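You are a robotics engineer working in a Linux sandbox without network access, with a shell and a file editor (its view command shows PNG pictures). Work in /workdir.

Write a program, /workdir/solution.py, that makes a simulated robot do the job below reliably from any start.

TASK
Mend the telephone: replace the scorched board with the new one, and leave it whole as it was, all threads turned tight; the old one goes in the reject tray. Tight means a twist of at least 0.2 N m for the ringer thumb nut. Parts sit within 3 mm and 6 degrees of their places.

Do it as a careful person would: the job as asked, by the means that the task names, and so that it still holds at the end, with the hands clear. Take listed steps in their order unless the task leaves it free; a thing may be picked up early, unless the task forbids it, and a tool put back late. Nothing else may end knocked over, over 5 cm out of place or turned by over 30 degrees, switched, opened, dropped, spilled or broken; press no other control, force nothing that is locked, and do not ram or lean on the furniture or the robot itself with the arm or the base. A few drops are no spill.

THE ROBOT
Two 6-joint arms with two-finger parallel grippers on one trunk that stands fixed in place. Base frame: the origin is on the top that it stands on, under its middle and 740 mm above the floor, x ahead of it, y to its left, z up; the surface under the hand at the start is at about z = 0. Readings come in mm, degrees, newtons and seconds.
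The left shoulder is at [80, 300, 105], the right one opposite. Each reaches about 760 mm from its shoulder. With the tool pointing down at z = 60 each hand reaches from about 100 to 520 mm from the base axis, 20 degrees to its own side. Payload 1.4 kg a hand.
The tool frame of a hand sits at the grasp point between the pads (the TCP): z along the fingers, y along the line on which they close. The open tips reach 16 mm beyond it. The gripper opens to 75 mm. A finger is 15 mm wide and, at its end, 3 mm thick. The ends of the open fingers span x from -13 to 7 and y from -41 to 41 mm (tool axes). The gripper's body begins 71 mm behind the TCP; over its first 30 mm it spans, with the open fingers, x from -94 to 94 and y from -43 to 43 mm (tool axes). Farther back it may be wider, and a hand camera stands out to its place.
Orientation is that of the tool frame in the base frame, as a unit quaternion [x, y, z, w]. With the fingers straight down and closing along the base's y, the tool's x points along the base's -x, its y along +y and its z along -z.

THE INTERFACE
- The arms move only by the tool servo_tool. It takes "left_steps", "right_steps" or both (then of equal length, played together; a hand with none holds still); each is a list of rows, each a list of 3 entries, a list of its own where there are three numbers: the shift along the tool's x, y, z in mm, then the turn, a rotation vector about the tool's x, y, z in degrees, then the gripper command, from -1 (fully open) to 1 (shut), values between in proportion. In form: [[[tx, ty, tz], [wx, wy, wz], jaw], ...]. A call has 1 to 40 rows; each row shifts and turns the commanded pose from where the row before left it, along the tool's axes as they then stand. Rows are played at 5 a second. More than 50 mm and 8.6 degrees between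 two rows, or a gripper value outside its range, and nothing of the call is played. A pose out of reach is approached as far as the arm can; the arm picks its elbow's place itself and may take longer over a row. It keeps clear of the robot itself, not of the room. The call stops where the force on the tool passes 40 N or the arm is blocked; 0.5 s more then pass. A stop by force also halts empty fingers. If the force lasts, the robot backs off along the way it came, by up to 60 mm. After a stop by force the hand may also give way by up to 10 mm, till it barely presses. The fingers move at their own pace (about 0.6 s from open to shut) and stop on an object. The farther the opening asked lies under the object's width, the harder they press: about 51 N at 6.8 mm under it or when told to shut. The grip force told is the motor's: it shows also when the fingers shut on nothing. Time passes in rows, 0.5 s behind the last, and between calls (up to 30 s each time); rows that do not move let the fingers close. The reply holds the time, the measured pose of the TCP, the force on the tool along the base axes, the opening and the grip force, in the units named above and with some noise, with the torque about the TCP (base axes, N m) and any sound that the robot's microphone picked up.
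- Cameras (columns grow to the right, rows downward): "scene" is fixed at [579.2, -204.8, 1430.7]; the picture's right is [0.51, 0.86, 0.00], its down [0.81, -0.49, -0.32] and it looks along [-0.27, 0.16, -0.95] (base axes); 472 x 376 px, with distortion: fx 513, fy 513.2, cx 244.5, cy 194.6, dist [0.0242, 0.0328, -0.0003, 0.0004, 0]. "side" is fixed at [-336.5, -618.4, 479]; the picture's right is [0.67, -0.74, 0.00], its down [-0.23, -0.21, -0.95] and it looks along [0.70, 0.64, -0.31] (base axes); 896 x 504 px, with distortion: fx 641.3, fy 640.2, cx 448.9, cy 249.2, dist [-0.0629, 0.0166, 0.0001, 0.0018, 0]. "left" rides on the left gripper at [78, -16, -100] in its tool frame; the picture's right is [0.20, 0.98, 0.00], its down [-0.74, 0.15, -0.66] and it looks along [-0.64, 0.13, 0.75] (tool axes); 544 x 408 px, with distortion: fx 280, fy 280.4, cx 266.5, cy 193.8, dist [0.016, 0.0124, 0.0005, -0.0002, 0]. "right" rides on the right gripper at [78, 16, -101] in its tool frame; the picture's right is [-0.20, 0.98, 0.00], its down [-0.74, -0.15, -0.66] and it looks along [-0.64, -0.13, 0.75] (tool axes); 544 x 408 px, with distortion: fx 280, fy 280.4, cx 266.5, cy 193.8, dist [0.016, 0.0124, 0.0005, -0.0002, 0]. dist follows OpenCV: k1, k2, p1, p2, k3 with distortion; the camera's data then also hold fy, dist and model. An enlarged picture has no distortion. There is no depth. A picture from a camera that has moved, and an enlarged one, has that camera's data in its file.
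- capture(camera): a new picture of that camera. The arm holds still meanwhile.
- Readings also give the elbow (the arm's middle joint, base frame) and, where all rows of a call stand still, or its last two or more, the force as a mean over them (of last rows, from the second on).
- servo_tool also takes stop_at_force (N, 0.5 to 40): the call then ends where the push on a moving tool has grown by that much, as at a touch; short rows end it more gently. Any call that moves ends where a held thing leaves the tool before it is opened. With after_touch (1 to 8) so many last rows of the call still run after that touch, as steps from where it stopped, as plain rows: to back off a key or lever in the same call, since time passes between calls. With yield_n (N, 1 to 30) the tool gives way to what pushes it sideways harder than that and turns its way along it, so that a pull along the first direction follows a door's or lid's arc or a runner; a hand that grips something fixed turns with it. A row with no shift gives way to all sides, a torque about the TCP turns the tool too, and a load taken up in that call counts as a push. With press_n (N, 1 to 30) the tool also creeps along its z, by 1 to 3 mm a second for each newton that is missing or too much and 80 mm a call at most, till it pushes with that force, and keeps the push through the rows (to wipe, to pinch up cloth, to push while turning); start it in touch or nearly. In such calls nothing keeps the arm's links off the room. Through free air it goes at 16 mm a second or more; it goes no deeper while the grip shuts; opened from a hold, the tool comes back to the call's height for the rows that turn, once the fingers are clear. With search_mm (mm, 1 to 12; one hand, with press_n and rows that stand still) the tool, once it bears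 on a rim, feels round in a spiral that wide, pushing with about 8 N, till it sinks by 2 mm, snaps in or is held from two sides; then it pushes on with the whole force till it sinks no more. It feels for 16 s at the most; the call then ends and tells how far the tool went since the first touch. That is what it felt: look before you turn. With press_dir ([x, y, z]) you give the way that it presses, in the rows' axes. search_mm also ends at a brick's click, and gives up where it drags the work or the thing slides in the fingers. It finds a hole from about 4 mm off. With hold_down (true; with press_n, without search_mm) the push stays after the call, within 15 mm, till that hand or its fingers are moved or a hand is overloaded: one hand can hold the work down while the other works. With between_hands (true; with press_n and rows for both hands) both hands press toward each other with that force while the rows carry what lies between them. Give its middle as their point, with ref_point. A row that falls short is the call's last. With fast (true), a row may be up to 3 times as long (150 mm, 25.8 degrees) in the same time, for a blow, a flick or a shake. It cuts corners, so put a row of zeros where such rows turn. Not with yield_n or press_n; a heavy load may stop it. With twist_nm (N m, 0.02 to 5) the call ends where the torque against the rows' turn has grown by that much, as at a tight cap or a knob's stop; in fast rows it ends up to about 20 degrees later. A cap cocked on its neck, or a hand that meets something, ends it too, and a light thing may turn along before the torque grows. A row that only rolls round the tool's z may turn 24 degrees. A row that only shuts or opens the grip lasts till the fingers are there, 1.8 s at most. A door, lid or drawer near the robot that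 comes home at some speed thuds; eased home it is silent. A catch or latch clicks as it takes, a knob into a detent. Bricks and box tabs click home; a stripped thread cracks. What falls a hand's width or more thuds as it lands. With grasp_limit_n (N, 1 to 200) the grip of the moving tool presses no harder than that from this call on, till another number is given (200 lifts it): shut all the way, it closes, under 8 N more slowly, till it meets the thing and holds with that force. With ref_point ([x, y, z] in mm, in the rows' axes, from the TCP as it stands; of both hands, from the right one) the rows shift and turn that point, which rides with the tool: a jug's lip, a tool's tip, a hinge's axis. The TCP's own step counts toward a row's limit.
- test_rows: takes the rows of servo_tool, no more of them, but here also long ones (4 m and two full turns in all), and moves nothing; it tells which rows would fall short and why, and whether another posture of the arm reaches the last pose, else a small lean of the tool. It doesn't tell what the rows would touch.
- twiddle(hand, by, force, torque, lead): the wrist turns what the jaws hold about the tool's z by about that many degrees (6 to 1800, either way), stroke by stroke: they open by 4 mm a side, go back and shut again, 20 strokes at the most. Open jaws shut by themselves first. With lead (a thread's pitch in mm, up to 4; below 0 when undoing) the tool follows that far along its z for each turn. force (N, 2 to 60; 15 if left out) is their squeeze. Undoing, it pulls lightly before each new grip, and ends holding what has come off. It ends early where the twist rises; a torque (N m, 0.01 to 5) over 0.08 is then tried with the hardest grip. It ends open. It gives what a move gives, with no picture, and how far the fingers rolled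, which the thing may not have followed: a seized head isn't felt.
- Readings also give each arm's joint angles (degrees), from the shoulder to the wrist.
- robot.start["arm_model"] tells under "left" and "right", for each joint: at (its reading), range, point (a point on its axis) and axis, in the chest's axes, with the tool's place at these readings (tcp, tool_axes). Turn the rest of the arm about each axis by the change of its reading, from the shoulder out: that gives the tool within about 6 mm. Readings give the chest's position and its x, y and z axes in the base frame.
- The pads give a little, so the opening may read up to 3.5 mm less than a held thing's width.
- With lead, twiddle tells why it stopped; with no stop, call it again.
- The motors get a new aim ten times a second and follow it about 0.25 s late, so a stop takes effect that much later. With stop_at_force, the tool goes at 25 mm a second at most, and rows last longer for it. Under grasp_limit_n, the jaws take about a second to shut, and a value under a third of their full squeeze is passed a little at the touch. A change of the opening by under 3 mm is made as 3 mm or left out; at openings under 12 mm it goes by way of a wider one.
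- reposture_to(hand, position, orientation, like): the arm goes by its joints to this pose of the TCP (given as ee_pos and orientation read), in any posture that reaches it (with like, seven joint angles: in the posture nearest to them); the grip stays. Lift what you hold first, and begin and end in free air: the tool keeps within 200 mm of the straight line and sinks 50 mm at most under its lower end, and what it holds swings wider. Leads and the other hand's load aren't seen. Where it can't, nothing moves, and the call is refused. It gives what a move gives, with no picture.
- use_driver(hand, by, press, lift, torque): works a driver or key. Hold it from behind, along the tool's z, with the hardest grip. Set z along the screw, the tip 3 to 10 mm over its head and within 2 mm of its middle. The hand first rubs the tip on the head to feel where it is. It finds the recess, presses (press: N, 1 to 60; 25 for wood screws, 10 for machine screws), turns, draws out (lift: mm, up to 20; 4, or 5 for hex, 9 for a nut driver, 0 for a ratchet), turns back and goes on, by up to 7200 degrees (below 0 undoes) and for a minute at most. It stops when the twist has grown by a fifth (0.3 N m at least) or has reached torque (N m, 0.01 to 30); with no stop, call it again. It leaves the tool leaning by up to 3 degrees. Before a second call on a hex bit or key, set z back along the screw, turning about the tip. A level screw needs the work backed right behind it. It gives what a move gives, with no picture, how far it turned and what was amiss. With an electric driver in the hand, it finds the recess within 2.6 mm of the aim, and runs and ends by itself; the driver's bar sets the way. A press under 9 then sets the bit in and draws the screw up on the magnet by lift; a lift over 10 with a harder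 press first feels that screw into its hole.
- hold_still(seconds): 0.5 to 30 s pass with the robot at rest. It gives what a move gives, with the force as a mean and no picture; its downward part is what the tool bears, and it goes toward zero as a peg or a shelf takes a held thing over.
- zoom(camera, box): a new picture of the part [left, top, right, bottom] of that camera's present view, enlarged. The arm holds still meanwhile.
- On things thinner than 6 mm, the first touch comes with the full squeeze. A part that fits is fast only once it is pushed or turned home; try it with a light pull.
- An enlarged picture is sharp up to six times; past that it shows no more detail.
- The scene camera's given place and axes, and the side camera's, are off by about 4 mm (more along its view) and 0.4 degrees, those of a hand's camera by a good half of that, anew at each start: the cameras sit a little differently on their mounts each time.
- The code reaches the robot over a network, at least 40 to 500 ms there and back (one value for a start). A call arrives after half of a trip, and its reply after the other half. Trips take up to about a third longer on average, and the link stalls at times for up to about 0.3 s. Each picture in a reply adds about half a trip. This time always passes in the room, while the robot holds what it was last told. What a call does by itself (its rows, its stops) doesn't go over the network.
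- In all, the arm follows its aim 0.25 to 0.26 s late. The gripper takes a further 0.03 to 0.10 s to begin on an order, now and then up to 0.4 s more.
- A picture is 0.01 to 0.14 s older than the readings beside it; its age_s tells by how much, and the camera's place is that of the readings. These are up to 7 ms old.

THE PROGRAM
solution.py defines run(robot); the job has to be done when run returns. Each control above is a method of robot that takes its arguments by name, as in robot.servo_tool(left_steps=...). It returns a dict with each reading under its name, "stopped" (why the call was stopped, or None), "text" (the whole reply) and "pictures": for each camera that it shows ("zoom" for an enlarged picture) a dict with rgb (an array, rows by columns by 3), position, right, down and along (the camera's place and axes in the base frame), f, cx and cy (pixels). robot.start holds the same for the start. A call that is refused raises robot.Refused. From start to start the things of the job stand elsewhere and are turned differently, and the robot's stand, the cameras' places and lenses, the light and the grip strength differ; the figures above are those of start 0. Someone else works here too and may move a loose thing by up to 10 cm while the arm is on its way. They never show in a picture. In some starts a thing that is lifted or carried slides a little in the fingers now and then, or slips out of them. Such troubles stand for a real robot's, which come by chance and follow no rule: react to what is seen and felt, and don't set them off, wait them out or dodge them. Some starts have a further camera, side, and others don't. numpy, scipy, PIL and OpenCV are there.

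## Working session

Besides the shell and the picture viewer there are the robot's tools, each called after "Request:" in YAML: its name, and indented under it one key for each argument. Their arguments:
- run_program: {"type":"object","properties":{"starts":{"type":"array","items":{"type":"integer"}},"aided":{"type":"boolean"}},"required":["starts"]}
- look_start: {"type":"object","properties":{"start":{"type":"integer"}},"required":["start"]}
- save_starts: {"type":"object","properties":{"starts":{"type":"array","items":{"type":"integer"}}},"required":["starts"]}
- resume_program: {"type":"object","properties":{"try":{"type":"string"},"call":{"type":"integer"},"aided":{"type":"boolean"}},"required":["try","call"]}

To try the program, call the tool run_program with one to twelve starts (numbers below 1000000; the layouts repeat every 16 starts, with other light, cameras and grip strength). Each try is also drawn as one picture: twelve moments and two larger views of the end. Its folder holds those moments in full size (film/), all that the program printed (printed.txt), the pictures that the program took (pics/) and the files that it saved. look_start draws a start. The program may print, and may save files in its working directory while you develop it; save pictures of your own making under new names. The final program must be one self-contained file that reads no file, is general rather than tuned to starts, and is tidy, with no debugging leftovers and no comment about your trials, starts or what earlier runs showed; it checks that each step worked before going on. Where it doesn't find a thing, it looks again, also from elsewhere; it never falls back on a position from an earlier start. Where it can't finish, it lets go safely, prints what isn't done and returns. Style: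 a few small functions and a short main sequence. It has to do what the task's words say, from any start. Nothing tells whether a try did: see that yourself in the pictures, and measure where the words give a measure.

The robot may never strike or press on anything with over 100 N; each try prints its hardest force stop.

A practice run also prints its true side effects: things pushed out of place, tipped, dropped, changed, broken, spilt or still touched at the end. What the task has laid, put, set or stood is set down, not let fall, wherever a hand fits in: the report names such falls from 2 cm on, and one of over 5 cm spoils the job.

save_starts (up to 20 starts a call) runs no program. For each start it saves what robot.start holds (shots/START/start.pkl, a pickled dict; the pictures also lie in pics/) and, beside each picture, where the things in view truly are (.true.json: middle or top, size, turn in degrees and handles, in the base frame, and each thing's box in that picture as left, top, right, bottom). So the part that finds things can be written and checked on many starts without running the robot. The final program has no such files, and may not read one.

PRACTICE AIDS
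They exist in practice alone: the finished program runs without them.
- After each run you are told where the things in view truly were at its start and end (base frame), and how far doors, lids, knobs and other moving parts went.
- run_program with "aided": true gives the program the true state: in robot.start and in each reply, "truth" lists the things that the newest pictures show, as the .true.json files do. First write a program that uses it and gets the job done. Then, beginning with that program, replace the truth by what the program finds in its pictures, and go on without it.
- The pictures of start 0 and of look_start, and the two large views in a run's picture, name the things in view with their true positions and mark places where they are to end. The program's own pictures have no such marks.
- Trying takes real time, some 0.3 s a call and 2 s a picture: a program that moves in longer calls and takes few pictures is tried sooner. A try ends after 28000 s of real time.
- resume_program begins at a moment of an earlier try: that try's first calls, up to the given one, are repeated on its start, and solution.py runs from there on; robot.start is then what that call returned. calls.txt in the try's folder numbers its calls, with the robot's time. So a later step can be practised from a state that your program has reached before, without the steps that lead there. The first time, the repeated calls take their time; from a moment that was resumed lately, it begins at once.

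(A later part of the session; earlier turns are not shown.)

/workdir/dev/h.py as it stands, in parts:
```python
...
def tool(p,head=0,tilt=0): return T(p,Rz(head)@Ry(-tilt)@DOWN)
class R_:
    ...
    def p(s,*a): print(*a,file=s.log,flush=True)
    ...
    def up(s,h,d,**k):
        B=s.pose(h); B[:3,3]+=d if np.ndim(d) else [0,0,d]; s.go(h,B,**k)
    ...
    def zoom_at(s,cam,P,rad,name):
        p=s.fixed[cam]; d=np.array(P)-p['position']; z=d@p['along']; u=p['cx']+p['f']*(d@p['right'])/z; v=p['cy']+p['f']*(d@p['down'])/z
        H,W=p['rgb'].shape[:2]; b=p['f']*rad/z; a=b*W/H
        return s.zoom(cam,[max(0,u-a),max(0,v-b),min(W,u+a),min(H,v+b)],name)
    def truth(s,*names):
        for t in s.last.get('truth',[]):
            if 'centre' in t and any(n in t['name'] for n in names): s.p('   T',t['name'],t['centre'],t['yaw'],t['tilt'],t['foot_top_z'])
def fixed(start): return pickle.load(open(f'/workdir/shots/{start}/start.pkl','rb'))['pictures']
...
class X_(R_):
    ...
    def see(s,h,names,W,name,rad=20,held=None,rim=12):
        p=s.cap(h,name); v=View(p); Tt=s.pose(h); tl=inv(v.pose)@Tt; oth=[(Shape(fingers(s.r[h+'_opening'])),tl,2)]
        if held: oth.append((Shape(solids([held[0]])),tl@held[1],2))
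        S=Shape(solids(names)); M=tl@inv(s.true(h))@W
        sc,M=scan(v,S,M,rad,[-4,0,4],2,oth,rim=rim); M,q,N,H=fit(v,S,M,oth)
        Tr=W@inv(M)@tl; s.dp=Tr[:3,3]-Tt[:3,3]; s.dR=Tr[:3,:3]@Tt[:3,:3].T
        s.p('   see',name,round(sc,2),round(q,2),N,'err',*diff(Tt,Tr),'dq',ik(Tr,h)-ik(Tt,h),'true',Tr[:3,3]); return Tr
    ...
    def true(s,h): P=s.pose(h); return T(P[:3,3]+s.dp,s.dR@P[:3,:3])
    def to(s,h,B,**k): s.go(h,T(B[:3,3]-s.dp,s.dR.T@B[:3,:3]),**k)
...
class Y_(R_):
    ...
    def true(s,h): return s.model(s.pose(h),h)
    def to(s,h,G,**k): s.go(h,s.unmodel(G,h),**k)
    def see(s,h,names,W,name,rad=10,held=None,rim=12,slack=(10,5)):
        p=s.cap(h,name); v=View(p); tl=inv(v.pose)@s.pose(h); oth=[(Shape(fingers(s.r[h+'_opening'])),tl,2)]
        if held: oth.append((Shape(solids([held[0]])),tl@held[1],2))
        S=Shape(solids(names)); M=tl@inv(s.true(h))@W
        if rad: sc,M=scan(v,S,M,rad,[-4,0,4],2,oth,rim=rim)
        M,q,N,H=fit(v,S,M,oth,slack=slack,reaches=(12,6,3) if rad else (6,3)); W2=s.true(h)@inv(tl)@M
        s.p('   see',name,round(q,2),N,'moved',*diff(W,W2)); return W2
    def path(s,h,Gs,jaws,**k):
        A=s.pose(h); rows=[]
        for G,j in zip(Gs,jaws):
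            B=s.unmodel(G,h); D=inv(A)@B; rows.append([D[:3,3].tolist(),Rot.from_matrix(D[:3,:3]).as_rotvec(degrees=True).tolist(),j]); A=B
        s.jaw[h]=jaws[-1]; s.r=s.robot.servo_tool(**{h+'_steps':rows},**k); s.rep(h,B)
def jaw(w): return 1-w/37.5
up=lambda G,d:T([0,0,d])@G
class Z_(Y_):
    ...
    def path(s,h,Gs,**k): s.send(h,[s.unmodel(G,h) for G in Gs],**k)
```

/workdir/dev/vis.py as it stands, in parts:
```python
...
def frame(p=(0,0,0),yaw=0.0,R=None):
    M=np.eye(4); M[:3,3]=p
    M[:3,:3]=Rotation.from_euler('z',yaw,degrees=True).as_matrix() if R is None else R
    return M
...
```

```bash
cd /workdir; cat dev/vis.py; cat dev/models.py; cat dev/params.json; cat solution.py
```

```text
import numpy as np, cv2
from scipy.spatial import ConvexHull
from scipy.spatial.transform import Rotation
def frame(p=(0,0,0),yaw=0.0,R=None):
    M=np.eye(4); M[:3,3]=p
    M[:3,:3]=Rotation.from_euler('z',yaw,degrees=True).as_matrix() if R is None else R
    return M
def put(M,P): return np.asarray(P,float)@M[:3,:3].T+M[:3,3]
inv=np.linalg.inv
class View:
    def __init__(s,pic):
        rgb=pic['rgb']; s.f,s.c=pic['f'],np.array([pic['cx'],pic['cy']])
        if 'dist' in pic:
            K=np.array([[s.f,0,s.c[0]],[0,pic['fy'],s.c[1]],[0,0,1]]); K2=K.copy(); K2[1,1]=s.f
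            m=cv2.initUndistortRectifyMap(K,np.array(pic['dist'],float),None,K2,rgb.shape[1::-1],cv2.CV_32FC1)
            rgb=cv2.remap(rgb,*m,cv2.INTER_CUBIC,borderMode=cv2.BORDER_REPLICATE)
        s.rgb=rgb; s.size=np.array(rgb.shape[1::-1])
        s.pose=frame(pic['position'],R=Rotation.from_matrix(np.c_[pic['right'],pic['down'],pic['along']]).as_matrix())
        s.log=cv2.GaussianBlur(np.log(rgb.astype(np.float32)+20),(0,0),0.8)
    def pix(s,P): return s.f*P[...,:2]/np.maximum(P[...,2:],1)+s.c
    def ray(s,uv): return np.r_[(np.array(uv)-s.c)/s.f,1]

class Shape:
    """A rigid thing made of convex solids: (corner points, colour, kind of edges to look for)."""
    def __init__(s,solids):
        s.solids=solids; s.points=np.vstack([p for p,_,_ in solids]); s.colours=np.log(np.array([c for _,c,_ in solids],np.float32)+20)
        planes,edges,s.first,base=[],[],[],0
        for k,(pts,_,kind) in enumerate(solids):
            hull=ConvexHull(pts); eq=hull.equations
            s.first.append(sum(map(len,planes))); planes.append(eq[np.unique(eq.round(3),axis=0,return_index=True)[1]])
            for i,(tri,nb) in enumerate(zip(hull.simplices,hull.neighbors)):
                for c in range(3):
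                    cos=eq[i,:3]@eq[nb[c],:3]
                    if kind and nb[c]>i and cos<0.9999:
                        edges.append([tri[c-1]+base,tri[c-2]+base,k,kind==2 and cos<0.6,*eq[i,:3],*eq[nb[c],:3]])
            base+=len(pts)
        s.planes=np.vstack(planes).astype(np.float32); s.edges=np.array(edges).reshape(-1,10)
    def cast(s,eye,rays,grow=0.0):
        """How far along each ray each solid is met (inf where it is missed)."""
        gap=(s.planes[:,:3]@eye+s.planes[:,3]-grow).astype(np.float32); rate=rays.astype(np.float32)@s.planes[:,:3].T
        rate[rate==0]=1e-9
        t=-gap/rate
        near=np.maximum.reduceat(np.where(rate<0,t,-np.inf),s.first,1); far=np.minimum.reduceat(np.where(rate>0,t,np.inf),s.first,1)
        return np.where((near<far)&(near>0),near,np.inf)

def hidden(view,P,others):
    """Which points (camera frame) lie outside the picture or behind other things."""
    uv=view.pix(P); out=(P[:,2]<15)|(uv<4).any(1)|(uv>view.size-5).any(1)
    for shape,M,grow in others:
        keep=np.flatnonzero(~out)
        if len(keep): out[keep]=shape.cast(inv(M)[:3,3],P[keep]@M[:3,:3],grow).min(1)<1
    return out

def outline(view,shape,M,others=(),pitch=4.0):
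    E=shape.edges; eye=inv(M)[:3,3]; ia,ib=E[:,0].astype(int),E[:,1].astype(int); A,B=shape.points[ia],shape.points[ib]
    f1,f2=((eye-A)*E[:,4:7]).sum(1)>0,((eye-A)*E[:,7:]).sum(1)>0
    use=np.flatnonzero((f1!=f2)|(f1&f2&(E[:,3]>0)))
    mid=(A+B)[use]/2-eye; d=np.linalg.norm(mid,axis=1)
    length=np.linalg.norm(np.cross((B-A)[use],mid),axis=1)/d**2*view.f/pitch
    total=np.r_[0,np.cumsum(length)]; at=np.arange(0.5,total[-1]); k=np.searchsorted(total,at)-1
    t=((at-total[k])/length[k])[:,None]; k=use[k]
    P=A[k]*(1-t)+B[k]*t
    keep=np.flatnonzero(~hidden(view,put(M,P),others))
    if len(keep):
        hit=shape.cast(eye,P[keep]-eye); hit[np.arange(len(keep)),E[k[keep],2].astype(int)]=np.inf
        keep=keep[hit.min(1)>1-0.4/np.linalg.norm(P[keep]-eye,axis=1)]
    k=k[keep]; D=(B-A)[k]
    return P[keep],D/np.linalg.norm(D,axis=1)[:,None],(ia[k],ib[k],t[keep],E[k,2].astype(int))

def edge_peaks(view,uv,n,reach):
    """Strength and offset of the edges that cross each search line."""
    if not hasattr(view,'soft'): view.soft=cv2.GaussianBlur(view.rgb.astype(np.float32),(0,0),0.7)
    k=np.arange(-reach-2,reach+3); tang=n[:,::-1]*[1,-1]
    def line(side):
        q=(uv[:,None]+k[:,None]*n[:,None]+side*tang[:,None]).astype(np.float32)
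        return cv2.remap(view.soft,q[...,0],q[...,1],cv2.INTER_LINEAR,borderMode=cv2.BORDER_REPLICATE)
    a,b,c=line(-1.2),line(0),line(1.2); m=(a+b+c)/3
    g=np.linalg.norm(m[:,2:]-m[:,:-2],axis=2); across=np.linalg.norm(a-c,axis=2)[:,1:-1]/1.2
    l,g0,r=g[:,:-2],g[:,1:-1],g[:,2:]
    peak=(g0>l)&(g0>=r)
    strength=np.maximum(g0-across[:,1:-1],0)/(m[:,2:-2].mean(2)+40)*peak
    return strength/(strength+0.15),k[2:-2]+0.5*(l-r)/np.minimum(l+r-2*g0,-1e-6)*peak

def nudge(x,about):
    R=Rotation.from_rotvec(x[3:]).as_matrix(); return frame(x[:3]+about-R@about,R=R)

def match(view,M,P,D,reach):
    C=put(M,P); uv=view.pix(C); t=view.pix(C+0.1*D@M[:3,:3].T)-uv; n=t[:,::-1]*[1,-1]/np.linalg.norm(t,axis=1)[:,None]
    return (C,uv,n,*edge_peaks(view,uv,n,reach))

def fit(view,shape,M,others=(),slack=(10,5),reaches=(12,6,3),pitch=4.0):
    """Refine the pose M (camera frame). slack: how far it may be off, in mm and degrees, along the thing's own axes."""
    prior=np.diag(1/np.r_[np.broadcast_to(slack[0],3),np.radians(np.broadcast_to(slack[1],3))]**2); total=np.zeros(6); mid=shape.points.mean(0)
    for reach in reaches:
        P,D,_=outline(view,shape,M,others,pitch)
        if len(P)<12: return M,0.0,len(P),prior
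        C,uv,n,strength,offset=match(view,M,P,D,reach)
        g=(np.c_[n,-(n*C[:,:2]).sum(1)/C[:,2]]*view.f/C[:,2:])@M[:3,:3]
        J=np.c_[g,np.cross(P-mid,g)]; x=np.zeros(6); rows=np.arange(len(P))
        for sigma in np.geomspace(reach*0.7,max(reach*0.25,0.8),6):
            w=strength*np.exp(-0.5*((offset-(J@x)[:,None])/sigma)**2); k=w.argmax(1)
            H=(J*w[rows,k,None]).T@J/4+prior
            x=np.linalg.solve(H,J.T@(w[rows,k]*offset[rows,k])/4-prior@total)
        M=M@nudge(x,mid); total+=x
    return M,float(w[rows,k].mean()),len(P),H

TABLE=np.log(np.array([120,155,190],np.float32)+20)
MIX=np.array([[.2,.2,.2],[1,-1,0],[.5,.5,-1]],np.float32).T
def speckles(view,shape,M,others=(),rim=12,count=400,floor=0.0):
    """Visible points of a thing and of the table round it, with their colours."""
    lo,hi=shape.points.min(0),shape.points.max(0); eye=inv(M)[:3,3]
    rng=np.random.default_rng(0); rays=rng.uniform(lo-[rim,rim,0],hi+[rim,rim,0],(count,3))-eye
    hit=shape.cast(eye,rays); t=hit.min(1); on=np.isfinite(t)
    P=eye+rays*np.where(on,t,(floor-eye[2])/np.minimum(rays[:,2],-1))[:,None]
    keep=(on|(rim>0))
    if len(others): keep&=~hidden(view,put(M,P),others)
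    return P[keep],np.where(on[:,None],shape.colours[hit.argmin(1)],TABLE)[keep]@MIX

def scan(view,shape,M,radius,turns,step,others=(),rim=12,floor=0.0,blur=1.0):
    """Best match by colour among poses shifted and turned in the thing's own level plane."""
    g=np.arange(-(radius//step),radius//step+1)*step; G=np.stack(np.meshgrid(g,g,0),-1).reshape(-1,3); G=G[np.linalg.norm(G,axis=1)<=radius]
    img=cv2.GaussianBlur(view.log,(0,0),max(0.5,blur*0.4*step*view.f/np.linalg.norm(M[:3,3])))@MIX
    best=(-1,M)
    for turn in turns:
        N=M@frame(yaw=turn); P,want=speckles(view,shape,N,others,rim,floor=floor)
        if len(P)<30: continue
        uv=view.pix(put(N,P)[None]+(G@M[:3,:3].T)[:,None]).astype(np.float32)
        w=((uv>=0)&(uv<=view.size-1)).all(2,keepdims=True).astype(np.float32); n=w.sum(1,keepdims=True)+1e-3
        got=cv2.remap(img,uv[...,0],uv[...,1],cv2.INTER_LINEAR)
        a=(got-(got*w).sum(1,keepdims=True)/n)*w; b=(want-(want*w).sum(1,keepdims=True)/n)*w
        score=2*(a*b).sum((1,2))/((a*a).sum((1,2))+(b*b).sum((1,2))+1e-3)*np.minimum(n[:,0,0]/len(P)/0.6,1)
        k=score.argmax()
        if score[k]>best[0]: best=(float(score[k]),M@frame(G[k],turn))
    return best

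def draw(view,items,scale=2,others=()):
    im=cv2.resize(view.rgb,None,fx=scale,fy=scale,interpolation=cv2.INTER_CUBIC)
    for shape,M in items:
        P,D,_=outline(view,shape,M,list(others)+[(s,N,0) for s,N in items if N is not M],5/scale)
        for u,v in (view.pix(put(M,P))+.5)*scale-.5: cv2.circle(im,(int(round(u*16)),int(round(v*16))),9,(255,0,255),-1,cv2.LINE_AA,4)
    return im
import numpy as np, json, os
from vis import *
CREAM,DARK,STEEL,GREEN,GOLD,WHITE=(190,175,135),(50,50,54),(160,160,165),(45,110,55),(165,130,45),(205,203,198)
def ring(r,z,x=0,y=0,n=20):
    a=np.arange(n)*2*np.pi/n; return np.c_[x+r*np.cos(a),y+r*np.sin(a),np.full(n,z)]
def rect(w,d,z,x=0,y=0,r=0):
    sx,sy=np.array([1,-1,-1,1]),np.array([1,1,-1,-1])
    arcs=np.linspace(0,np.pi/2,4) if r else [0]
    return np.vstack([np.c_[x+sx*(w/2-r+r*np.cos(a)),y+sy*(d/2-r+r*np.sin(a)),np.full(4,z)] for a in arcs])
def box(w,d,z0,z1,x=0,y=0,r=0): return np.vstack([rect(w,d,z0,x,y,r),rect(w,d,z1,x,y,r)])
def lathe(profile,x=0,y=0,n=20): return np.vstack([ring(r,z,x,y,n) for r,z in profile])
P0=dict(base_h=12,base_r=10,plate_w=149,plate_d=209,plate_z=15,post_r=3,post_z=28,
 kw=56,kd=74,kz0=3,ktop=30,kslope=17,kpx=17,kpy=17,kky=0,kx0=13.5,ky0=12.5,kx1=12.5,ky1=11.5,kh=4,lug_d=22,lug_h=3,
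 bell_x=22,bell_r0=20,bell_r1=19,bell_z1=13,bell_r2=13,bell_z2=19,bell_r3=4,bell_z3=21.5,coil_y=-17,coil_z=8,coil_r=4.5,coil_l=22,
 nut_r=12.3,nut_z=25,stem_r=7,bore=3.2,
 tw=28,td=22,ty=8,th=24,bx=-46,by1=1,by2=19,br=5,bh=12,cx=48,cy=16,cr=5,ch=12,ix=46,iy=-13,iw=18,id=7,ih=5,ring_r=7,hole_r=4,
 hz=60,hzf=26,hyk=14,hin=2,hr=10,hrr=4,ww=60,wy0=-88,wy1=-12,lw=50,ld=10,ly=2,cx_=35,cw=12,cd0=62,cd1=56,cz=84,horn0=40,horn1=46,horn2=54,bw=22,bz=82,
 cup_x=79,cup_r=28,cup_z=10,cup_r2=22,cup_z2=26,cup_r3=10,cup_z3=34,hw=35,hz0=26,hl=78,hz1=38)
if os.path.exists('/workdir/dev/params.json'): P0.update(json.load(open('/workdir/dev/params.json')))
class NS:
    def __init__(s,d): s.__dict__.update(d)
def base(p):
    return [(box(156,216,0,p.base_h,r=p.base_r),(45,48,56),2),(box(p.plate_w,p.plate_d,p.base_h,p.plate_z,r=p.base_r-3),STEEL,1)]+[(lathe([(p.post_r,p.plate_z),(p.post_r,p.post_z),(1.5,32)],x,y,12),STEEL,1) for x in(-52,52) for y in(-50,62)]
def keypad(p):
    face=frame((0,0,p.ktop),R=Rotation.from_euler('x',p.kslope,degrees=True).as_matrix())
    top=rect(p.kw,p.kd,0); top[:,2]=p.ktop+top[:,1]*np.tan(np.radians(p.kslope))
    keys=[(put(face,np.vstack([rect(p.kx0,p.ky0,0,i*p.kpx,j*p.kpy+p.kky),rect(p.kx1,p.ky1,p.kh,i*p.kpx,j*p.kpy+p.kky)])),WHITE,1) for i in(-1,0,1) for j in(-1.5,-.5,.5,1.5)]
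    return [(np.vstack([rect(p.kw,p.kd,p.kz0),top]),DARK,1),(box(122,p.lug_d,0,p.lug_h),STEEL,1)]+keys
def ringer(p):
    bell=[(p.bell_r0,5),(p.bell_r1,p.bell_z1),(p.bell_r2,p.bell_z2),(p.bell_r3,p.bell_z3)]
    coil=lathe([(p.coil_r,-p.coil_l/2),(p.coil_r,p.coil_l/2)],p.coil_z,p.coil_y,12)[:,::-1]
    return [(box(122,44,0,3),STEEL,1),(coil,(160,75,35),1)]+[(lathe(bell,x*p.bell_x),GOLD,1) for x in(-1,1)]
def nut(p):
    return [(lathe([(p.nut_r,p.nut_z),(p.nut_r,35)]),DARK,1),(lathe([(p.stem_r,0),(p.stem_r,p.nut_z)]),DARK,1),(lathe([(p.bore,34.9),(p.bore,35.1)],n=12),(10,10,10),1)]
def board(p,burnt=False):
    S=[(box(124,160,0,2),GREEN,1),(box(p.tw,p.td,2,p.th,0,p.ty),(40,36,34) if burnt else (190,145,30),1),(lathe([(p.cr,2),(p.cr,p.ch)],p.cx,p.cy,12),DARK,1),(box(p.iw,p.id,2,p.ih,p.ix,p.iy),DARK,1)]
    S+=[(lathe([(p.br,2),(p.br,p.bh)],p.bx,y,12),(30,55,120),1) for y in(p.by1,p.by2)]
    S+=[(lathe([(p.ring_r,2),(p.ring_r,2.1)],x,y,16),WHITE,1) for x in(-52,52) for y in(-55,57)]
    if burnt: S+=[(lathe([(34,2),(34,2.1)],0,5,12),(55,48,42),0)]
    return S
def housing(p):
    sl=(p.hz-p.hzf)/(p.hyk+108)
    def roof(Q,lift=0):
        Q=Q.copy(); Q[:,2]=np.minimum(p.hz,p.hz+(Q[:,1]-p.hyk)*sl)+lift; return Q
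    w,d=156-2*p.hin,216-2*p.hin
    knee=lambda w:np.array([[w/2,p.hyk,0],[-w/2,p.hyk,0]])
    shell=np.vstack([rect(156,216,0,r=p.hr),roof(np.vstack([rect(w,d,0,r=p.hr),knee(w)]),-p.hrr),roof(np.vstack([rect(w-2*p.hrr,d-2*p.hrr,0,r=p.hr-3),knee(w-2*p.hrr)]))])
    decal=lambda Q:np.vstack([roof(Q),roof(Q,.2)])
    S=[(shell,CREAM,1),(decal(rect(p.ww,p.wy1-p.wy0,0,0,(p.wy0+p.wy1)/2)),DARK,1),(decal(rect(p.lw,p.ld,0,0,p.ly)),WHITE,1),(box(2*p.cx_,p.bw,p.hz,p.bz,0,52),CREAM,2)]
    for x in(-p.cx_,p.cx_):
        S+=[(np.vstack([rect(p.cw,p.cd0,p.hz,x,52),rect(p.cw,p.cd1,p.cz,x,52)]),CREAM,2)]
        S+=[(np.vstack([rect(p.cw,(p.cd1-p.horn0)/2,p.cz,x,52+s*(p.cd1+p.horn0)/4),rect(p.cw,(p.horn2-p.horn1)/2,99,x,52+s*(p.horn2+p.horn1)/4)]),CREAM,2) for s in(-1,1)]
    return S
def handset(p):
    cup=[(p.cup_r,0),(p.cup_r,p.cup_z),(p.cup_r2,p.cup_z2),(p.cup_r3,p.cup_z3)]
    a=np.arange(16)*np.pi/8; sq=lambda v:np.sign(v)*abs(v)**.6
    sec=lambda x,z0,z1:np.c_[np.full(16,x),p.hw/2*sq(np.cos(a)),(z0+z1)/2+(z1-z0)/2*sq(np.sin(a))]
    return [(np.vstack([sec(-p.hl,p.hz0,p.hz1),sec(-40,p.hz0,46),sec(0,p.hz0,47),sec(40,p.hz0,46),sec(p.hl,p.hz0,p.hz1)]),CREAM,1)]+[(lathe(cup,x*p.cup_x,n=24),CREAM,1) for x in(-1,1)]
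def fingers(opening):
    S=[]
    for s in(-1,1):
        h=opening/2
        S+=[(np.array([[x,s*(h+y),z] for x,y,z in[(-13,0,16),(7,0,16),(-13,3,16),(7,3,16),(16,0,-62),(16,26,-50),(-50,0,-40),(-50,14,-40),(-50,26,-62),(-50,0,-62)]]),DARK,0)]
        S+=[(box(110,30,-72,-48,-39,s*(h+13)),DARK,0)]
    return S+[(box(90,130,-100,-62,-40,0),DARK,0)]
SEAT=dict(base=(0,0,0),old=(0,5,18),ringer=(0,62,20),nutL=(-52,62,23),nutR=(52,62,23),keypad=(0,-50,20),housing=(0,0,12),handset=(0,52,71))
MAKE=dict(base=base,old=lambda p:board(p,True),new=board,ringer=ringer,nutL=nut,nutR=nut,nut=nut,keypad=keypad,housing=housing,handset=handset)
def solids(names,p=None):
    p=NS(p or P0)
    if len(names)==1: return MAKE[names[0]](p)
    return [(q+SEAT[n],c,k) for n in names for q,c,k in MAKE[n](p)]
{"base_h": 11.2, "base_r": 9.53, "plate_w": 147.84, "plate_d": 207.62, "plate_z": 14.53, "post_r": 3.54, "post_z": 26.71, "kw": 55.22, "kd": 72.44, "kz0": -0.57, "ktop": 31.12, "kslope": 12.0, "kpx": 16.96, "kpy": 17.34, "kky": -0.3, "kx0": 11.17, "ky0": 11.72, "kx1": 12.03, "ky1": 11.65, "kh": 4.29, "lug_d": 21.05, "lug_h": 2.59, "bell_x": 22.39, "bell_r0": 19.88, "bell_r1": 20.57, "bell_z1": 13.3, "bell_r2": 17.43, "bell_z2": 19.87, "bell_r3": 4.0, "bell_z3": 23.0, "coil_y": -17.05, "coil_z": 8.06, "coil_r": 4.92, "coil_l": 21.17, "nut_r": 11.98, "nut_z": 24.79, "stem_r": 6.69, "bore": 3.06, "tw": 27.7, "td": 21.5, "ty": 7.82, "th": 23.7, "bx": -47.91, "by1": -1.31, "by2": 16.65, "br": 4.93, "bh": 11.46, "cx": 47.97, "cy": 12.65, "cr": 4.98, "ch": 11.89, "ix": 47.06, "iy": -13.82, "iw": 17.74, "id": 7.02, "ih": 4.62, "ring_r": 7, "hole_r": 4, "hz": 60, "hzf": 26, "hyk": 14, "hin": 2, "hr": 10, "hrr": 4, "ww": 60, "wy0": -88, "wy1": -12, "lw": 50, "ld": 10, "ly": 2, "cx_": 35, "cw": 12, "cd0":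 62, "cd1": 56, "cz": 84, "horn0": 40, "horn1": 46, "horn2": 54, "bw": 22, "bz": 82, "cup_x": 79, "cup_r": 28, "cup_z": 10, "cup_r2": 22, "cup_z2": 26, "cup_r3": 10, "cup_z3": 34, "hw": 35, "hz0": 26, "hl": 78, "hz1": 38}import sys; sys.path.insert(0,'/workdir/dev')
from h import *
def run(robot):
    a=Z_(robot); a.fixed=fixed(0); L='left'; W=frame([270,72,0],-91); N=['base','old','ringer','nutR']; a.jaw[L]=jaw(44)
    z=63
    for i in range(24):
        G=lambda hd,dz=0:W@tool([-52,62,z+dz],hd,0)
        if i%4==0:
            a.to(L,G(-40),fix=1); W=a.see(L,N,W,f'n{i}'); a.truth('ringer thumb','base')
        a.to(L,G(-40),fix=1)
        a.grip(L,1); z0=a.true(L)[2,3]
        a.path(L,[G(h,(h+40)/360) for h in np.linspace(-40,140,28)[1:]]); z+=0.47
        if i>=7:
            a.up(L,10,step=4,stop_at_force=3); a.p('rise',i,a.true(L)[2,3]-z0)
            if a.true(L)[2,3]-z0>4: a.cap(L,'free'); a.truth('ringer'); break
            a.to(L,G(140))
        a.grip(L,jaw(44))
        a.path(L,[G(h) for h in np.linspace(140,-40,28)[1:]])
    a.up(L,30); a.zoom_at('side',[334,123,55],50,'ns0')
```

View /workdir/start0/pics/000_side.png

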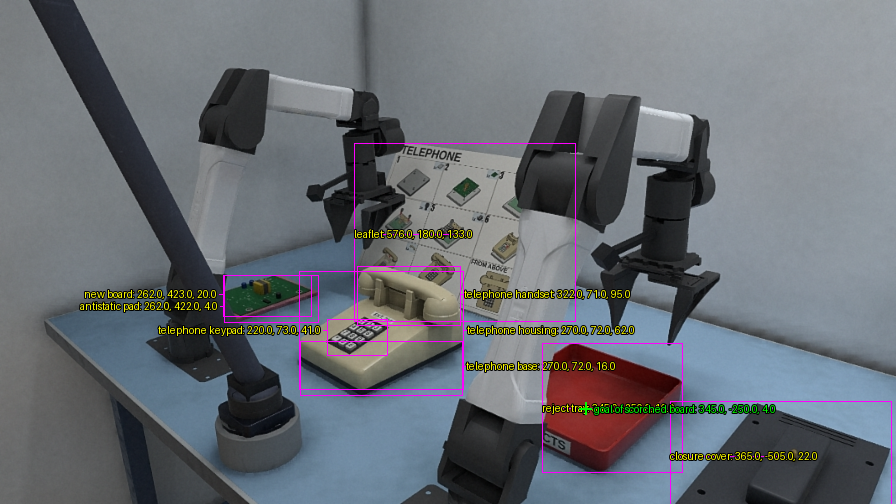

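```bash
cd /workdir; cat dev/mont.py; ls shots/0 shots/0/pics; python3 dev/mont.py 4 1 $(for i in 0 1 2 3 4 5 6 7 8 9 10 11 12 13 14 15; do ls shots/$i/pics/*scene.png; done); cat dev/ba.py; tail -5 runs/010_start0/calls.txt; tail -12 runs/010_start0/log.txt
```

```text
import sys
from PIL import Image, ImageDraw
def mont(files,cols=3,out='/tmp/a.png',scale=1.0,label=True):
    ims=[Image.open(f).convert('RGB') if isinstance(f,str) else Image.fromarray(f) for f in files]
    ims=[im.resize((int(im.width*scale),int(im.height*scale)),Image.LANCZOS) for im in ims]
    w=max(i.width for i in ims);h=max(i.height for i in ims)
    cols=min(cols,len(ims))
    W=Image.new('RGB',(w*cols,h*((len(ims)+cols-1)//cols)))
    for i,im in enumerate(ims):
        if label and isinstance(files[i],str): ImageDraw.Draw(im).text((3,3),files[i].split('/')[-1],fill=(255,255,0))
        W.paste(im,((i%cols)*w,(i//cols)*h))
    W.save(out)
if __name__=='__main__':
    mont(sys.argv[3:],int(sys.argv[1]),scale=float(sys.argv[2]))
shots/0:
pics
start.pkl

shots/0/pics:
000_left.json
000_left.png
000_left.true.json
000_right.json
000_right.png
000_right.true.json
000_scene.json
000_scene.png
000_scene.true.json
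000_side.json
000_side.png
000_side.true.json
import sys,pickle,time,json; sys.path.insert(0,'/workdir/dev')
from models import *
import models
from mont import mont
from h import pose,diff
def load(path,hand='left'):
    p=pickle.load(open(f'/workdir/runs/{path}.pkl','rb')); v=View(p); v.p=p; v.name=path; v.oth=[]; v.tool=None
    for h in('left','right'):
        Tt=pose(p['read'],h)
        if np.linalg.norm(Tt[:3,3]-v.pose[:3,3])<140:
            v.tool=inv(v.pose)@Tt; v.hand=h; v.oth=[(Shape(fingers(p['read'][h+'_opening'])),v.tool,2)]
    return v
def init(v,names,W,rad=24,rim=12,slack=(10,5)):
    S=Shape(solids(names)); M=inv(v.pose)@W
    sc,M=scan(v,S,M,rad,[-6,-3,0,3,6],2,v.oth,rim=rim)
    k=max(1,v.f/np.linalg.norm(M[:3,3])/2)
    M,q,N,H=fit(v,S,M,v.oth,slack=slack,reaches=[int(r*k) for r in(10,6,3)]); return [v,names,M]
def ba(obs,free,reaches=(8,6,5,4,3,3,3),prior=2.0):
    P=dict(P0); start=dict(P0)
    for reach in reaches:
        n=len(free); A=np.eye(n)/prior**2; b=-np.array([P[k]-start[k] for k in free])/prior**2; keep=[]; cache={}; qs=[]
        for o in obs:
            v,names,M=o; key=tuple(names)
            if key not in cache:
                S=Shape(solids(names,P)); cache[key]=S,np.array([(np.vstack([q for q,_,_ in solids(names,{**P,k:P[k]+1e-3})])-S.points)*1e3 for k in free])
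            S,dP=cache[key]; k_=max(1,v.f/np.linalg.norm(M[:3,3])/3); R=int(round(reach*k_))
            M,q,N,H=fit(v,S,M,v.oth,reaches=(R,)); o[2]=M; qs.append(q)
            Pp,D,(ia,ib,t,_)=outline(v,S,M,v.oth); C,uv,nn,st,off=match(v,M,Pp,D,R)
            g=(np.c_[nn,-(nn*C[:,:2]).sum(1)/C[:,2]]*v.f/C[:,2:])@M[:3,:3]; mid=S.points.mean(0)
            J=np.c_[g,np.cross(Pp-mid,g)]; K=((dP[:,ia]*(1-t)+dP[:,ib]*t)*g).sum(2).T
            w=st*np.exp(-.5*(off/(R*.45))**2); k=w.argmax(1); r=np.arange(len(k)); w=w[r,k]/4/k_**2; e=off[r,k]
            Hj=np.linalg.inv((J*w[:,None]).T@J+np.diag([1e-2]*3+[100]*3)); B=(K*w[:,None]).T@J
            A+=(K*w[:,None]).T@K-B@Hj@B.T; b+=K.T@(w*e)-B@Hj@(J.T@(w*e))
        x=np.linalg.solve(A,b)
        for k,d in zip(free,x): P[k]=round(float(P[k]+d),2)
        print(reach,round(np.mean(qs),3),round(abs(x).max(),2))
    print({k:(start[k],P[k]) for k in free}); P0.update(P); return P
def save(): json.dump(P0,open('/workdir/dev/params.json','w'))
def show(o,scale=1): return draw(o[0],[(Shape(solids(o[1])),o[2])],scale,o[0].oth)
220 329.3 s servo_tool
221 330.4 s servo_tool
222 330.5 s capture
223 331.5 s servo_tool
224 331.5 s zoom
left [335.3 130.5  67.9] [ 3.27  2.32 -0.1 ] [ 0.44 -1.04 -1.28] F [1.6, -0.4, 0.8] [0.14, 0.27, -0.05] o 23.2 51.1 t 313.7  []
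left [334.4 130.8  67.7] F [0.4, 0.3, 0.8] [-0.04, -0.01, 0.01] o 44.2 0.1 t 314.7  []
left [343.3 126.9  69.1] [ 2.67  2.26 -0.1 ] [ 0.59 -0.54 -0.18] F [0.8, -0.2, 0.1] [0.02, 0.01, 0.02] o 44.2 0.0 t 320.7  []
left [340.7 126.9  68.3] [ 0.07  2.26 -0.9 ] [ 0.22  0.06 -0.41] F [-0.5, -0.5, -0.7] [-0.01, -0.07, -0.01] o 44.2 0.0 t 322.3  []
left [339.6 126.   68.4] F [-0.6, 0.1, 0.8] [-0.04, -0.05, -0.04] o 23.4 50.8 t 323.3  []
left [335.7 130.6  68. ] [ 3.65  2.41 -0.5 ] [ 0.55 -0.73 -1.64] F [0.2, 0.5, 2.1] [0.01, -0.03, -0.01] o 23.4 50.9 t 329.3  []
left [332.6 131.8  75.7] [ 0.55  3.61 -2.8 ] [ 0.86 -0.25 -1.28] F [-0.3, 0.0, 0.4] [-0.03, 0.0, -0.06] o 23.4 50.7 t 330.4  []
rise 11 8.373520601940754
   T bell ringer [332.0, 70.0, 32.0] -91.0 0 [20.0, 43.0]
   T ringer thumb nut [331.0, 124.0, 54.0] -91.0 1 [36.0, 71.0]
   T ringer thumb nut [332.0, 18.0, 40.0] -91.0 0 [23.0, 58.0]
left [331.9 131.9 105.7] [-0.15  3.71 -2.8 ] [ 0.87 -0.26 -1.06] F [-1.1, 0.9, -0.7] [-0.04, -0.05, 0.03] o 23.4 51.0 t 331.5  []
```

View /tmp/a.png

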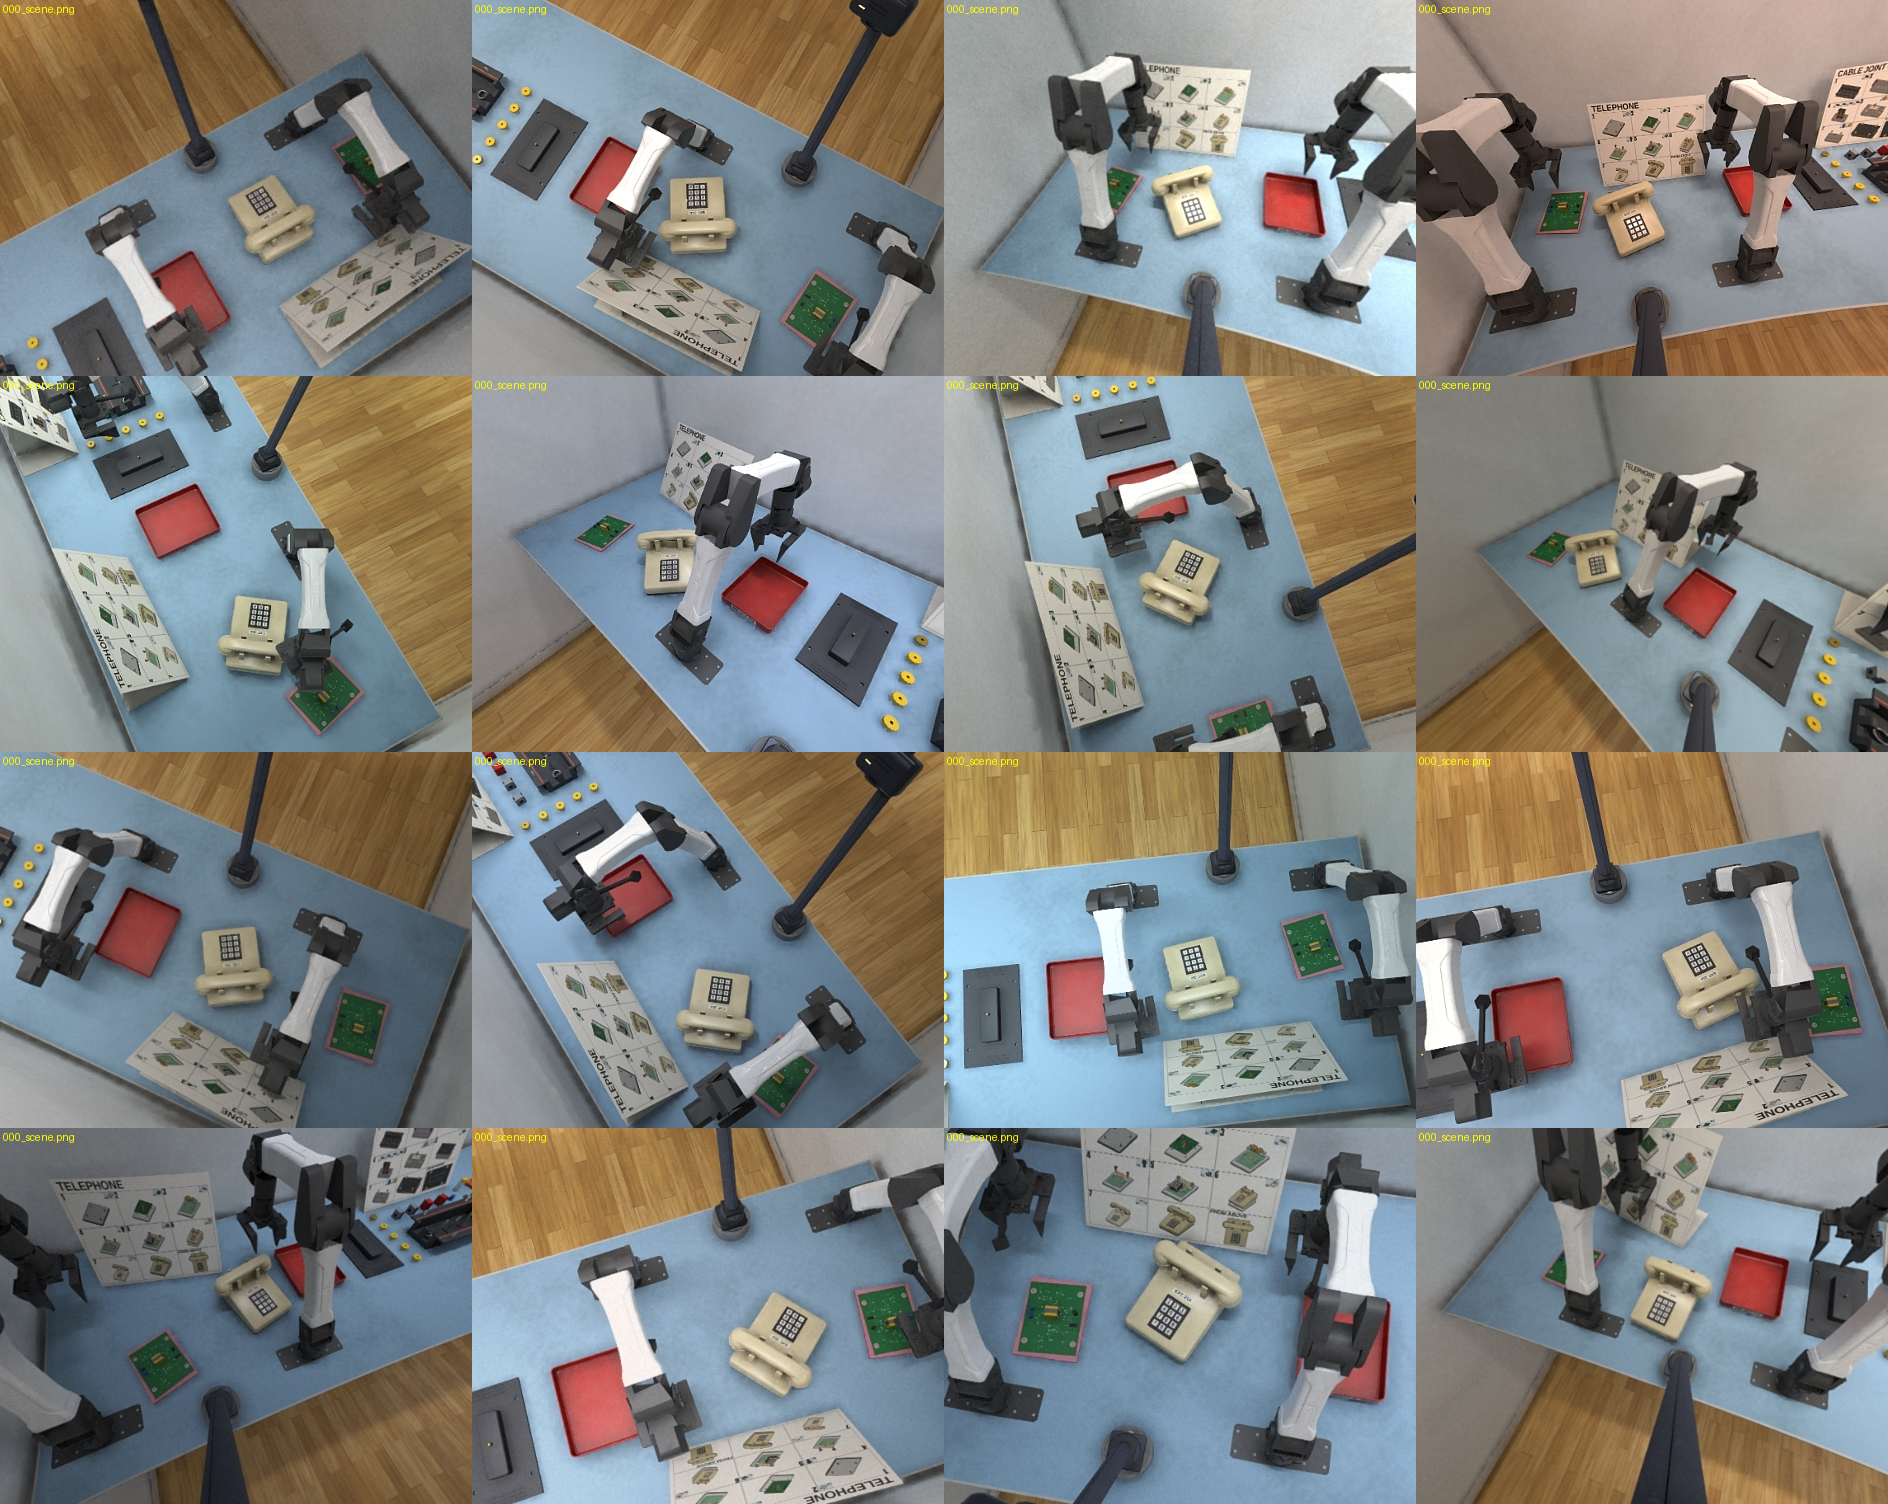

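```bash
cd /workdir
cat > solution.py <<'E'
import sys; sys.path.insert(0,'/workdir/dev')
from h import *
def run(robot):
    a=Z_(robot); a.fixed=fixed(0); L='left'; W=frame([270,70.5,0],-91); N=['base','old','ringer','nutR']; a.jaw[L]=1
    G=lambda hd,z,dx=0,dy=0:W@tool([-52+dx,62+dy,z],hd,0)
    def look(n):
        a.zoom_at('side',[332,123,50],45,n); a.truth('ringer thumb','telephone base')
    a.to(L,G(140,85),fix=1); W=a.see(L,N,W,'a0',held=('nut',tool([0,0,40],0,0)))
    for dx in (0,2,4,-2,-4):
        a.to(L,G(140,80,dx),fix=1); look(f'b{dx}')
        a.up(L,-20,step=3,stop_at_force=3); a.p('z',dx,a.true(L)[2,3]); look(f'c{dx}')
        a.up(L,12)
E
```

```text
(no output)
```

Request:
resume_program:
  try: "010_start0"
  call: 224
  aided: true

```text
start 0: the program ran to its end; ended at 359 s after 33 calls; force stops 0; side effects: tel thumb nut is still touched; picture: runs/011_start0/film.png
truly, at the start (base frame, mm): telephone base middle [270.0, 72.0, 16.0], turned -91.0 degrees; new board middle [262.0, 423.0, 20.0], turned -88.0 degrees; telephone keypad middle [220.0, 73.0, 41.0], turned -91.0 degrees; telephone handset middle [322.0, 71.0, 95.0], turned -91.0 degrees; telephone housing middle [270.0, 72.0, 62.0], turned -91.0 degrees; reject tray top [345.0, -250.0, 4.0], turned -90.0 degrees; reject tray middle [345.0, -250.0, 16.0], turned -90.0 degrees; leaflet middle [576.0, 180.0, 133.0], turned -87.0 degrees; antistatic pad middle [262.0, 422.0, 4.0], turned -91.0 degrees; closure cover middle [365.0, -505.0, 22.0], turned 0.0 degrees; cover thumb nut middle [359.0, -640.0, 8.0], turned 90.0 degrees; tray thumb nut middle [485.0, -640.0, 8.0], turned 90.0 degrees; cover thumb nut middle [297.0, -640.0, 8.0], turned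 90.0 degrees; cover thumb nut middle [235.0, -640.0, 8.0], turned 90.0 degrees
truly, at the end (base frame, mm): telephone base middle [270.0, 72.0, 16.0], turned -91.0 degrees; new board middle [262.0, 423.0, 20.0], turned -88.0 degrees; bell ringer middle [332.0, 70.0, 32.0], turned -91.0 degrees; telephone keypad middle [153.0, -78.0, 21.0], turned -91.0 degrees; telephone handset middle [68.0, 542.0, 24.0], turned 47.0 degrees; ringer thumb nut middle [331.0, 125.0, 59.0], turned -89.0 degrees; ringer thumb nut middle [332.0, 18.0, 40.0], turned -91.0 degrees; telephone housing middle [334.0, 257.0, 50.0], turned -91.0 degrees; scorched board middle [275.0, 72.0, 30.0], turned -91.0 degrees; reject tray top [345.0, -250.0, 4.0], turned -90.0 degrees; cover thumb nut middle [235.0, -640.0, 8.0], turned 90.0 degrees; closure cover middle [365.0, -505.0, 22.0], turned 0.0 degrees; cover thumb nut middle [297.0, -640.0, 8.0], turned 90.0 degrees; leaflet middle [576.0, 180.0, 133.0], turned -87.0 degrees; cover thumb nut middle [359.0, -640.0, 8.0], turned 90.0 degrees; reject tray middle [345.0, -250.0, 16.0], turned -90.0 degrees
```

```bash
cd /workdir/runs/011_start0; grep -v "332.0, 18.0\|telephone base" log.txt | cut -c1-190; python3 ../../dev/mont.py 3 0.6 a0.png b0.png c0.png c2.png c4.png c-4.png
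```

```text
left [330.3 128.5  86.8] [-0.46 -0.61  0.39] [-0.24 -0.17  0.24] F [-0.5, 0.9, -0.3] [-0.01, 0.02, 0.03] o 23.4 50.5 t 333.3  []
   see a0 0.63 439 moved [ 0.72  1.43 -0.31] [ 0.56  0.5  -0.24]
left [333.6 128.7  83.1] [ 1.31 -0.73  1.81] [-0.27 -0.45  0.24] F [-0.1, 0.6, -0.1] [0.02, -0.01, 0.01] o 23.4 50.9 t 335.4  []
   T ringer thumb nut [333.0, 121.0, 61.0] -89.0 0 [44.0, 79.0]
left [334.3 129.3  72.5] [ 2.45 -0.98 14.71] [-0.56 -0.8   0.79] F [-0.6, -0.2, 0.8] [0.04, 0.01, 0.03] o 23.4 51.3 t 337.6 stopped in row 6 (left hand): the force on the tool changed by as 
z 0 70.97782238409879
   T ringer thumb nut [333.0, 121.0, 50.0] -89.0 1 [33.0, 68.0]
left [332.  129.6  77.8] [ 0.15 -0.68 -6.7 ] [-0.28 -0.31  0.54] F [-0.7, -0.2, -0.8] [0.03, -0.01, -0.02] o 23.4 51.0 t 338.9  []
left [331.4 127.5  79.4] [-0.88  0.   -1.89] [-0.03  0.17  0.29] F [0.3, -0.2, -0.6] [0.01, 0.01, -0.01] o 23.4 50.9 t 340.4  []
   T ringer thumb nut [331.0, 120.0, 58.0] -89.0 1 [40.0, 75.0]
left [331.3 128.   71.4] [2.01 0.   7.19] [-0.39 -0.68  0.74] F [-0.2, 0.3, -0.5] [-0.02, -0.02, 0.0] o 23.4 51.0 t 342.9 stopped in row 7 (left hand): the force on the tool changed by as mu
z 2 69.75591835084957
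   T ringer thumb nut [331.0, 120.0, 50.0] -89.0 1 [32.0, 67.0]
left [330.5 128.4  79.2] [ 1.21  0.4  -4.2 ] [-0.19 -0.23  0.79] F [0.0, 0.9, -2.2] [0.0, -0.02, -0.01] o 23.4 51.0 t 344.1  []
left [333.1 125.4  80.9] [ 0.83 -0.16 -0.38] [-0.2  -0.37  0.14] F [-0.5, -0.4, -0.5] [0.0, 0.01, -0.02] o 23.4 51.1 t 345.6  []
   T ringer thumb nut [333.0, 118.0, 59.0] -89.0 1 [42.0, 77.0]
left [333.3 126.   77.8] [ 1.96  1.38 15.34] [-0.18 -0.65  0.37] F [-0.7, 0.4, -0.3] [0.01, 0.01, -0.01] o 23.4 51.2 t 347.6 stopped in row 5 (left hand): the force on the tool changed by as
z 4 76.25329000887689
   T ringer thumb nut [333.0, 118.0, 56.0] -89.0 0 [38.0, 74.0]
left [333.5 126.   87.5] [ 2.16  1.38 -2.3 ] [-0.05 -0.36  0.38] F [-1.1, -0.1, -0.6] [-0.03, -0.01, -0.02] o 23.4 51.4 t 348.9  []
left [332.6 132.5  80.1] [ 0.3   1.13 -1.2 ] [-0.23 -0.21  0.25] F [1.7, -0.7, 0.2] [0.03, 0.06, -0.01] o 23.2 50.8 t 350.4  []
   T ringer thumb nut [331.0, 124.0, 58.0] -89.0 1 [41.0, 76.0]
left [333.  132.2  71. ] [ 2.59 -0.94  8.9 ] [-0.35 -1.    0.38] F [0.0, -0.6, -0.1] [0.01, 0.01, 0.04] o 23.2 51.2 t 352.8 stopped in row 6 (left hand): the force on the tool changed by as 
z -2 69.63411859320492
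   T ringer thumb nut [332.0, 124.0, 50.0] -89.0 0 [32.0, 67.0]
left [332.3 132.4  80.4] [ 1.89 -0.74 -2.6 ] [-0.1  -0.4   0.27] F [-0.4, 0.5, -0.5] [-0.06, -0.01, 0.0] o 23.2 51.1 t 354.0  []
left [333.6 132.5  80.9] [ 1.29 -0.8  -0.4 ] [-0.28 -0.38  0.14] F [0.1, -0.5, 0.0] [0.02, 0.0, -0.01] o 23.2 51.1 t 355.6  []
   T ringer thumb nut [332.0, 124.0, 59.0] -89.0 1 [42.0, 77.0]
left [332.6 132.6  71.2] [ 1.87 -1.21  9.48] [-0.56 -0.76  0.28] F [-1.0, -0.5, 0.8] [-0.02, -0.04, -0.01] o 23.2 51.4 t 357.9 stopped in row 6 (left hand): the force on the tool changed by 
z -4 69.75541072607149
   T ringer thumb nut [332.0, 124.0, 50.0] -89.0 1 [32.0, 67.0]
left [332.5 133.3  80.2] [ 1.77 -0.51 -3.  ] [-0.37 -0.31  0.29] F [-0.6, -0.4, -0.4] [-0.01, -0.03, 0.04] o 23.2 51.1 t 359.1  []
```

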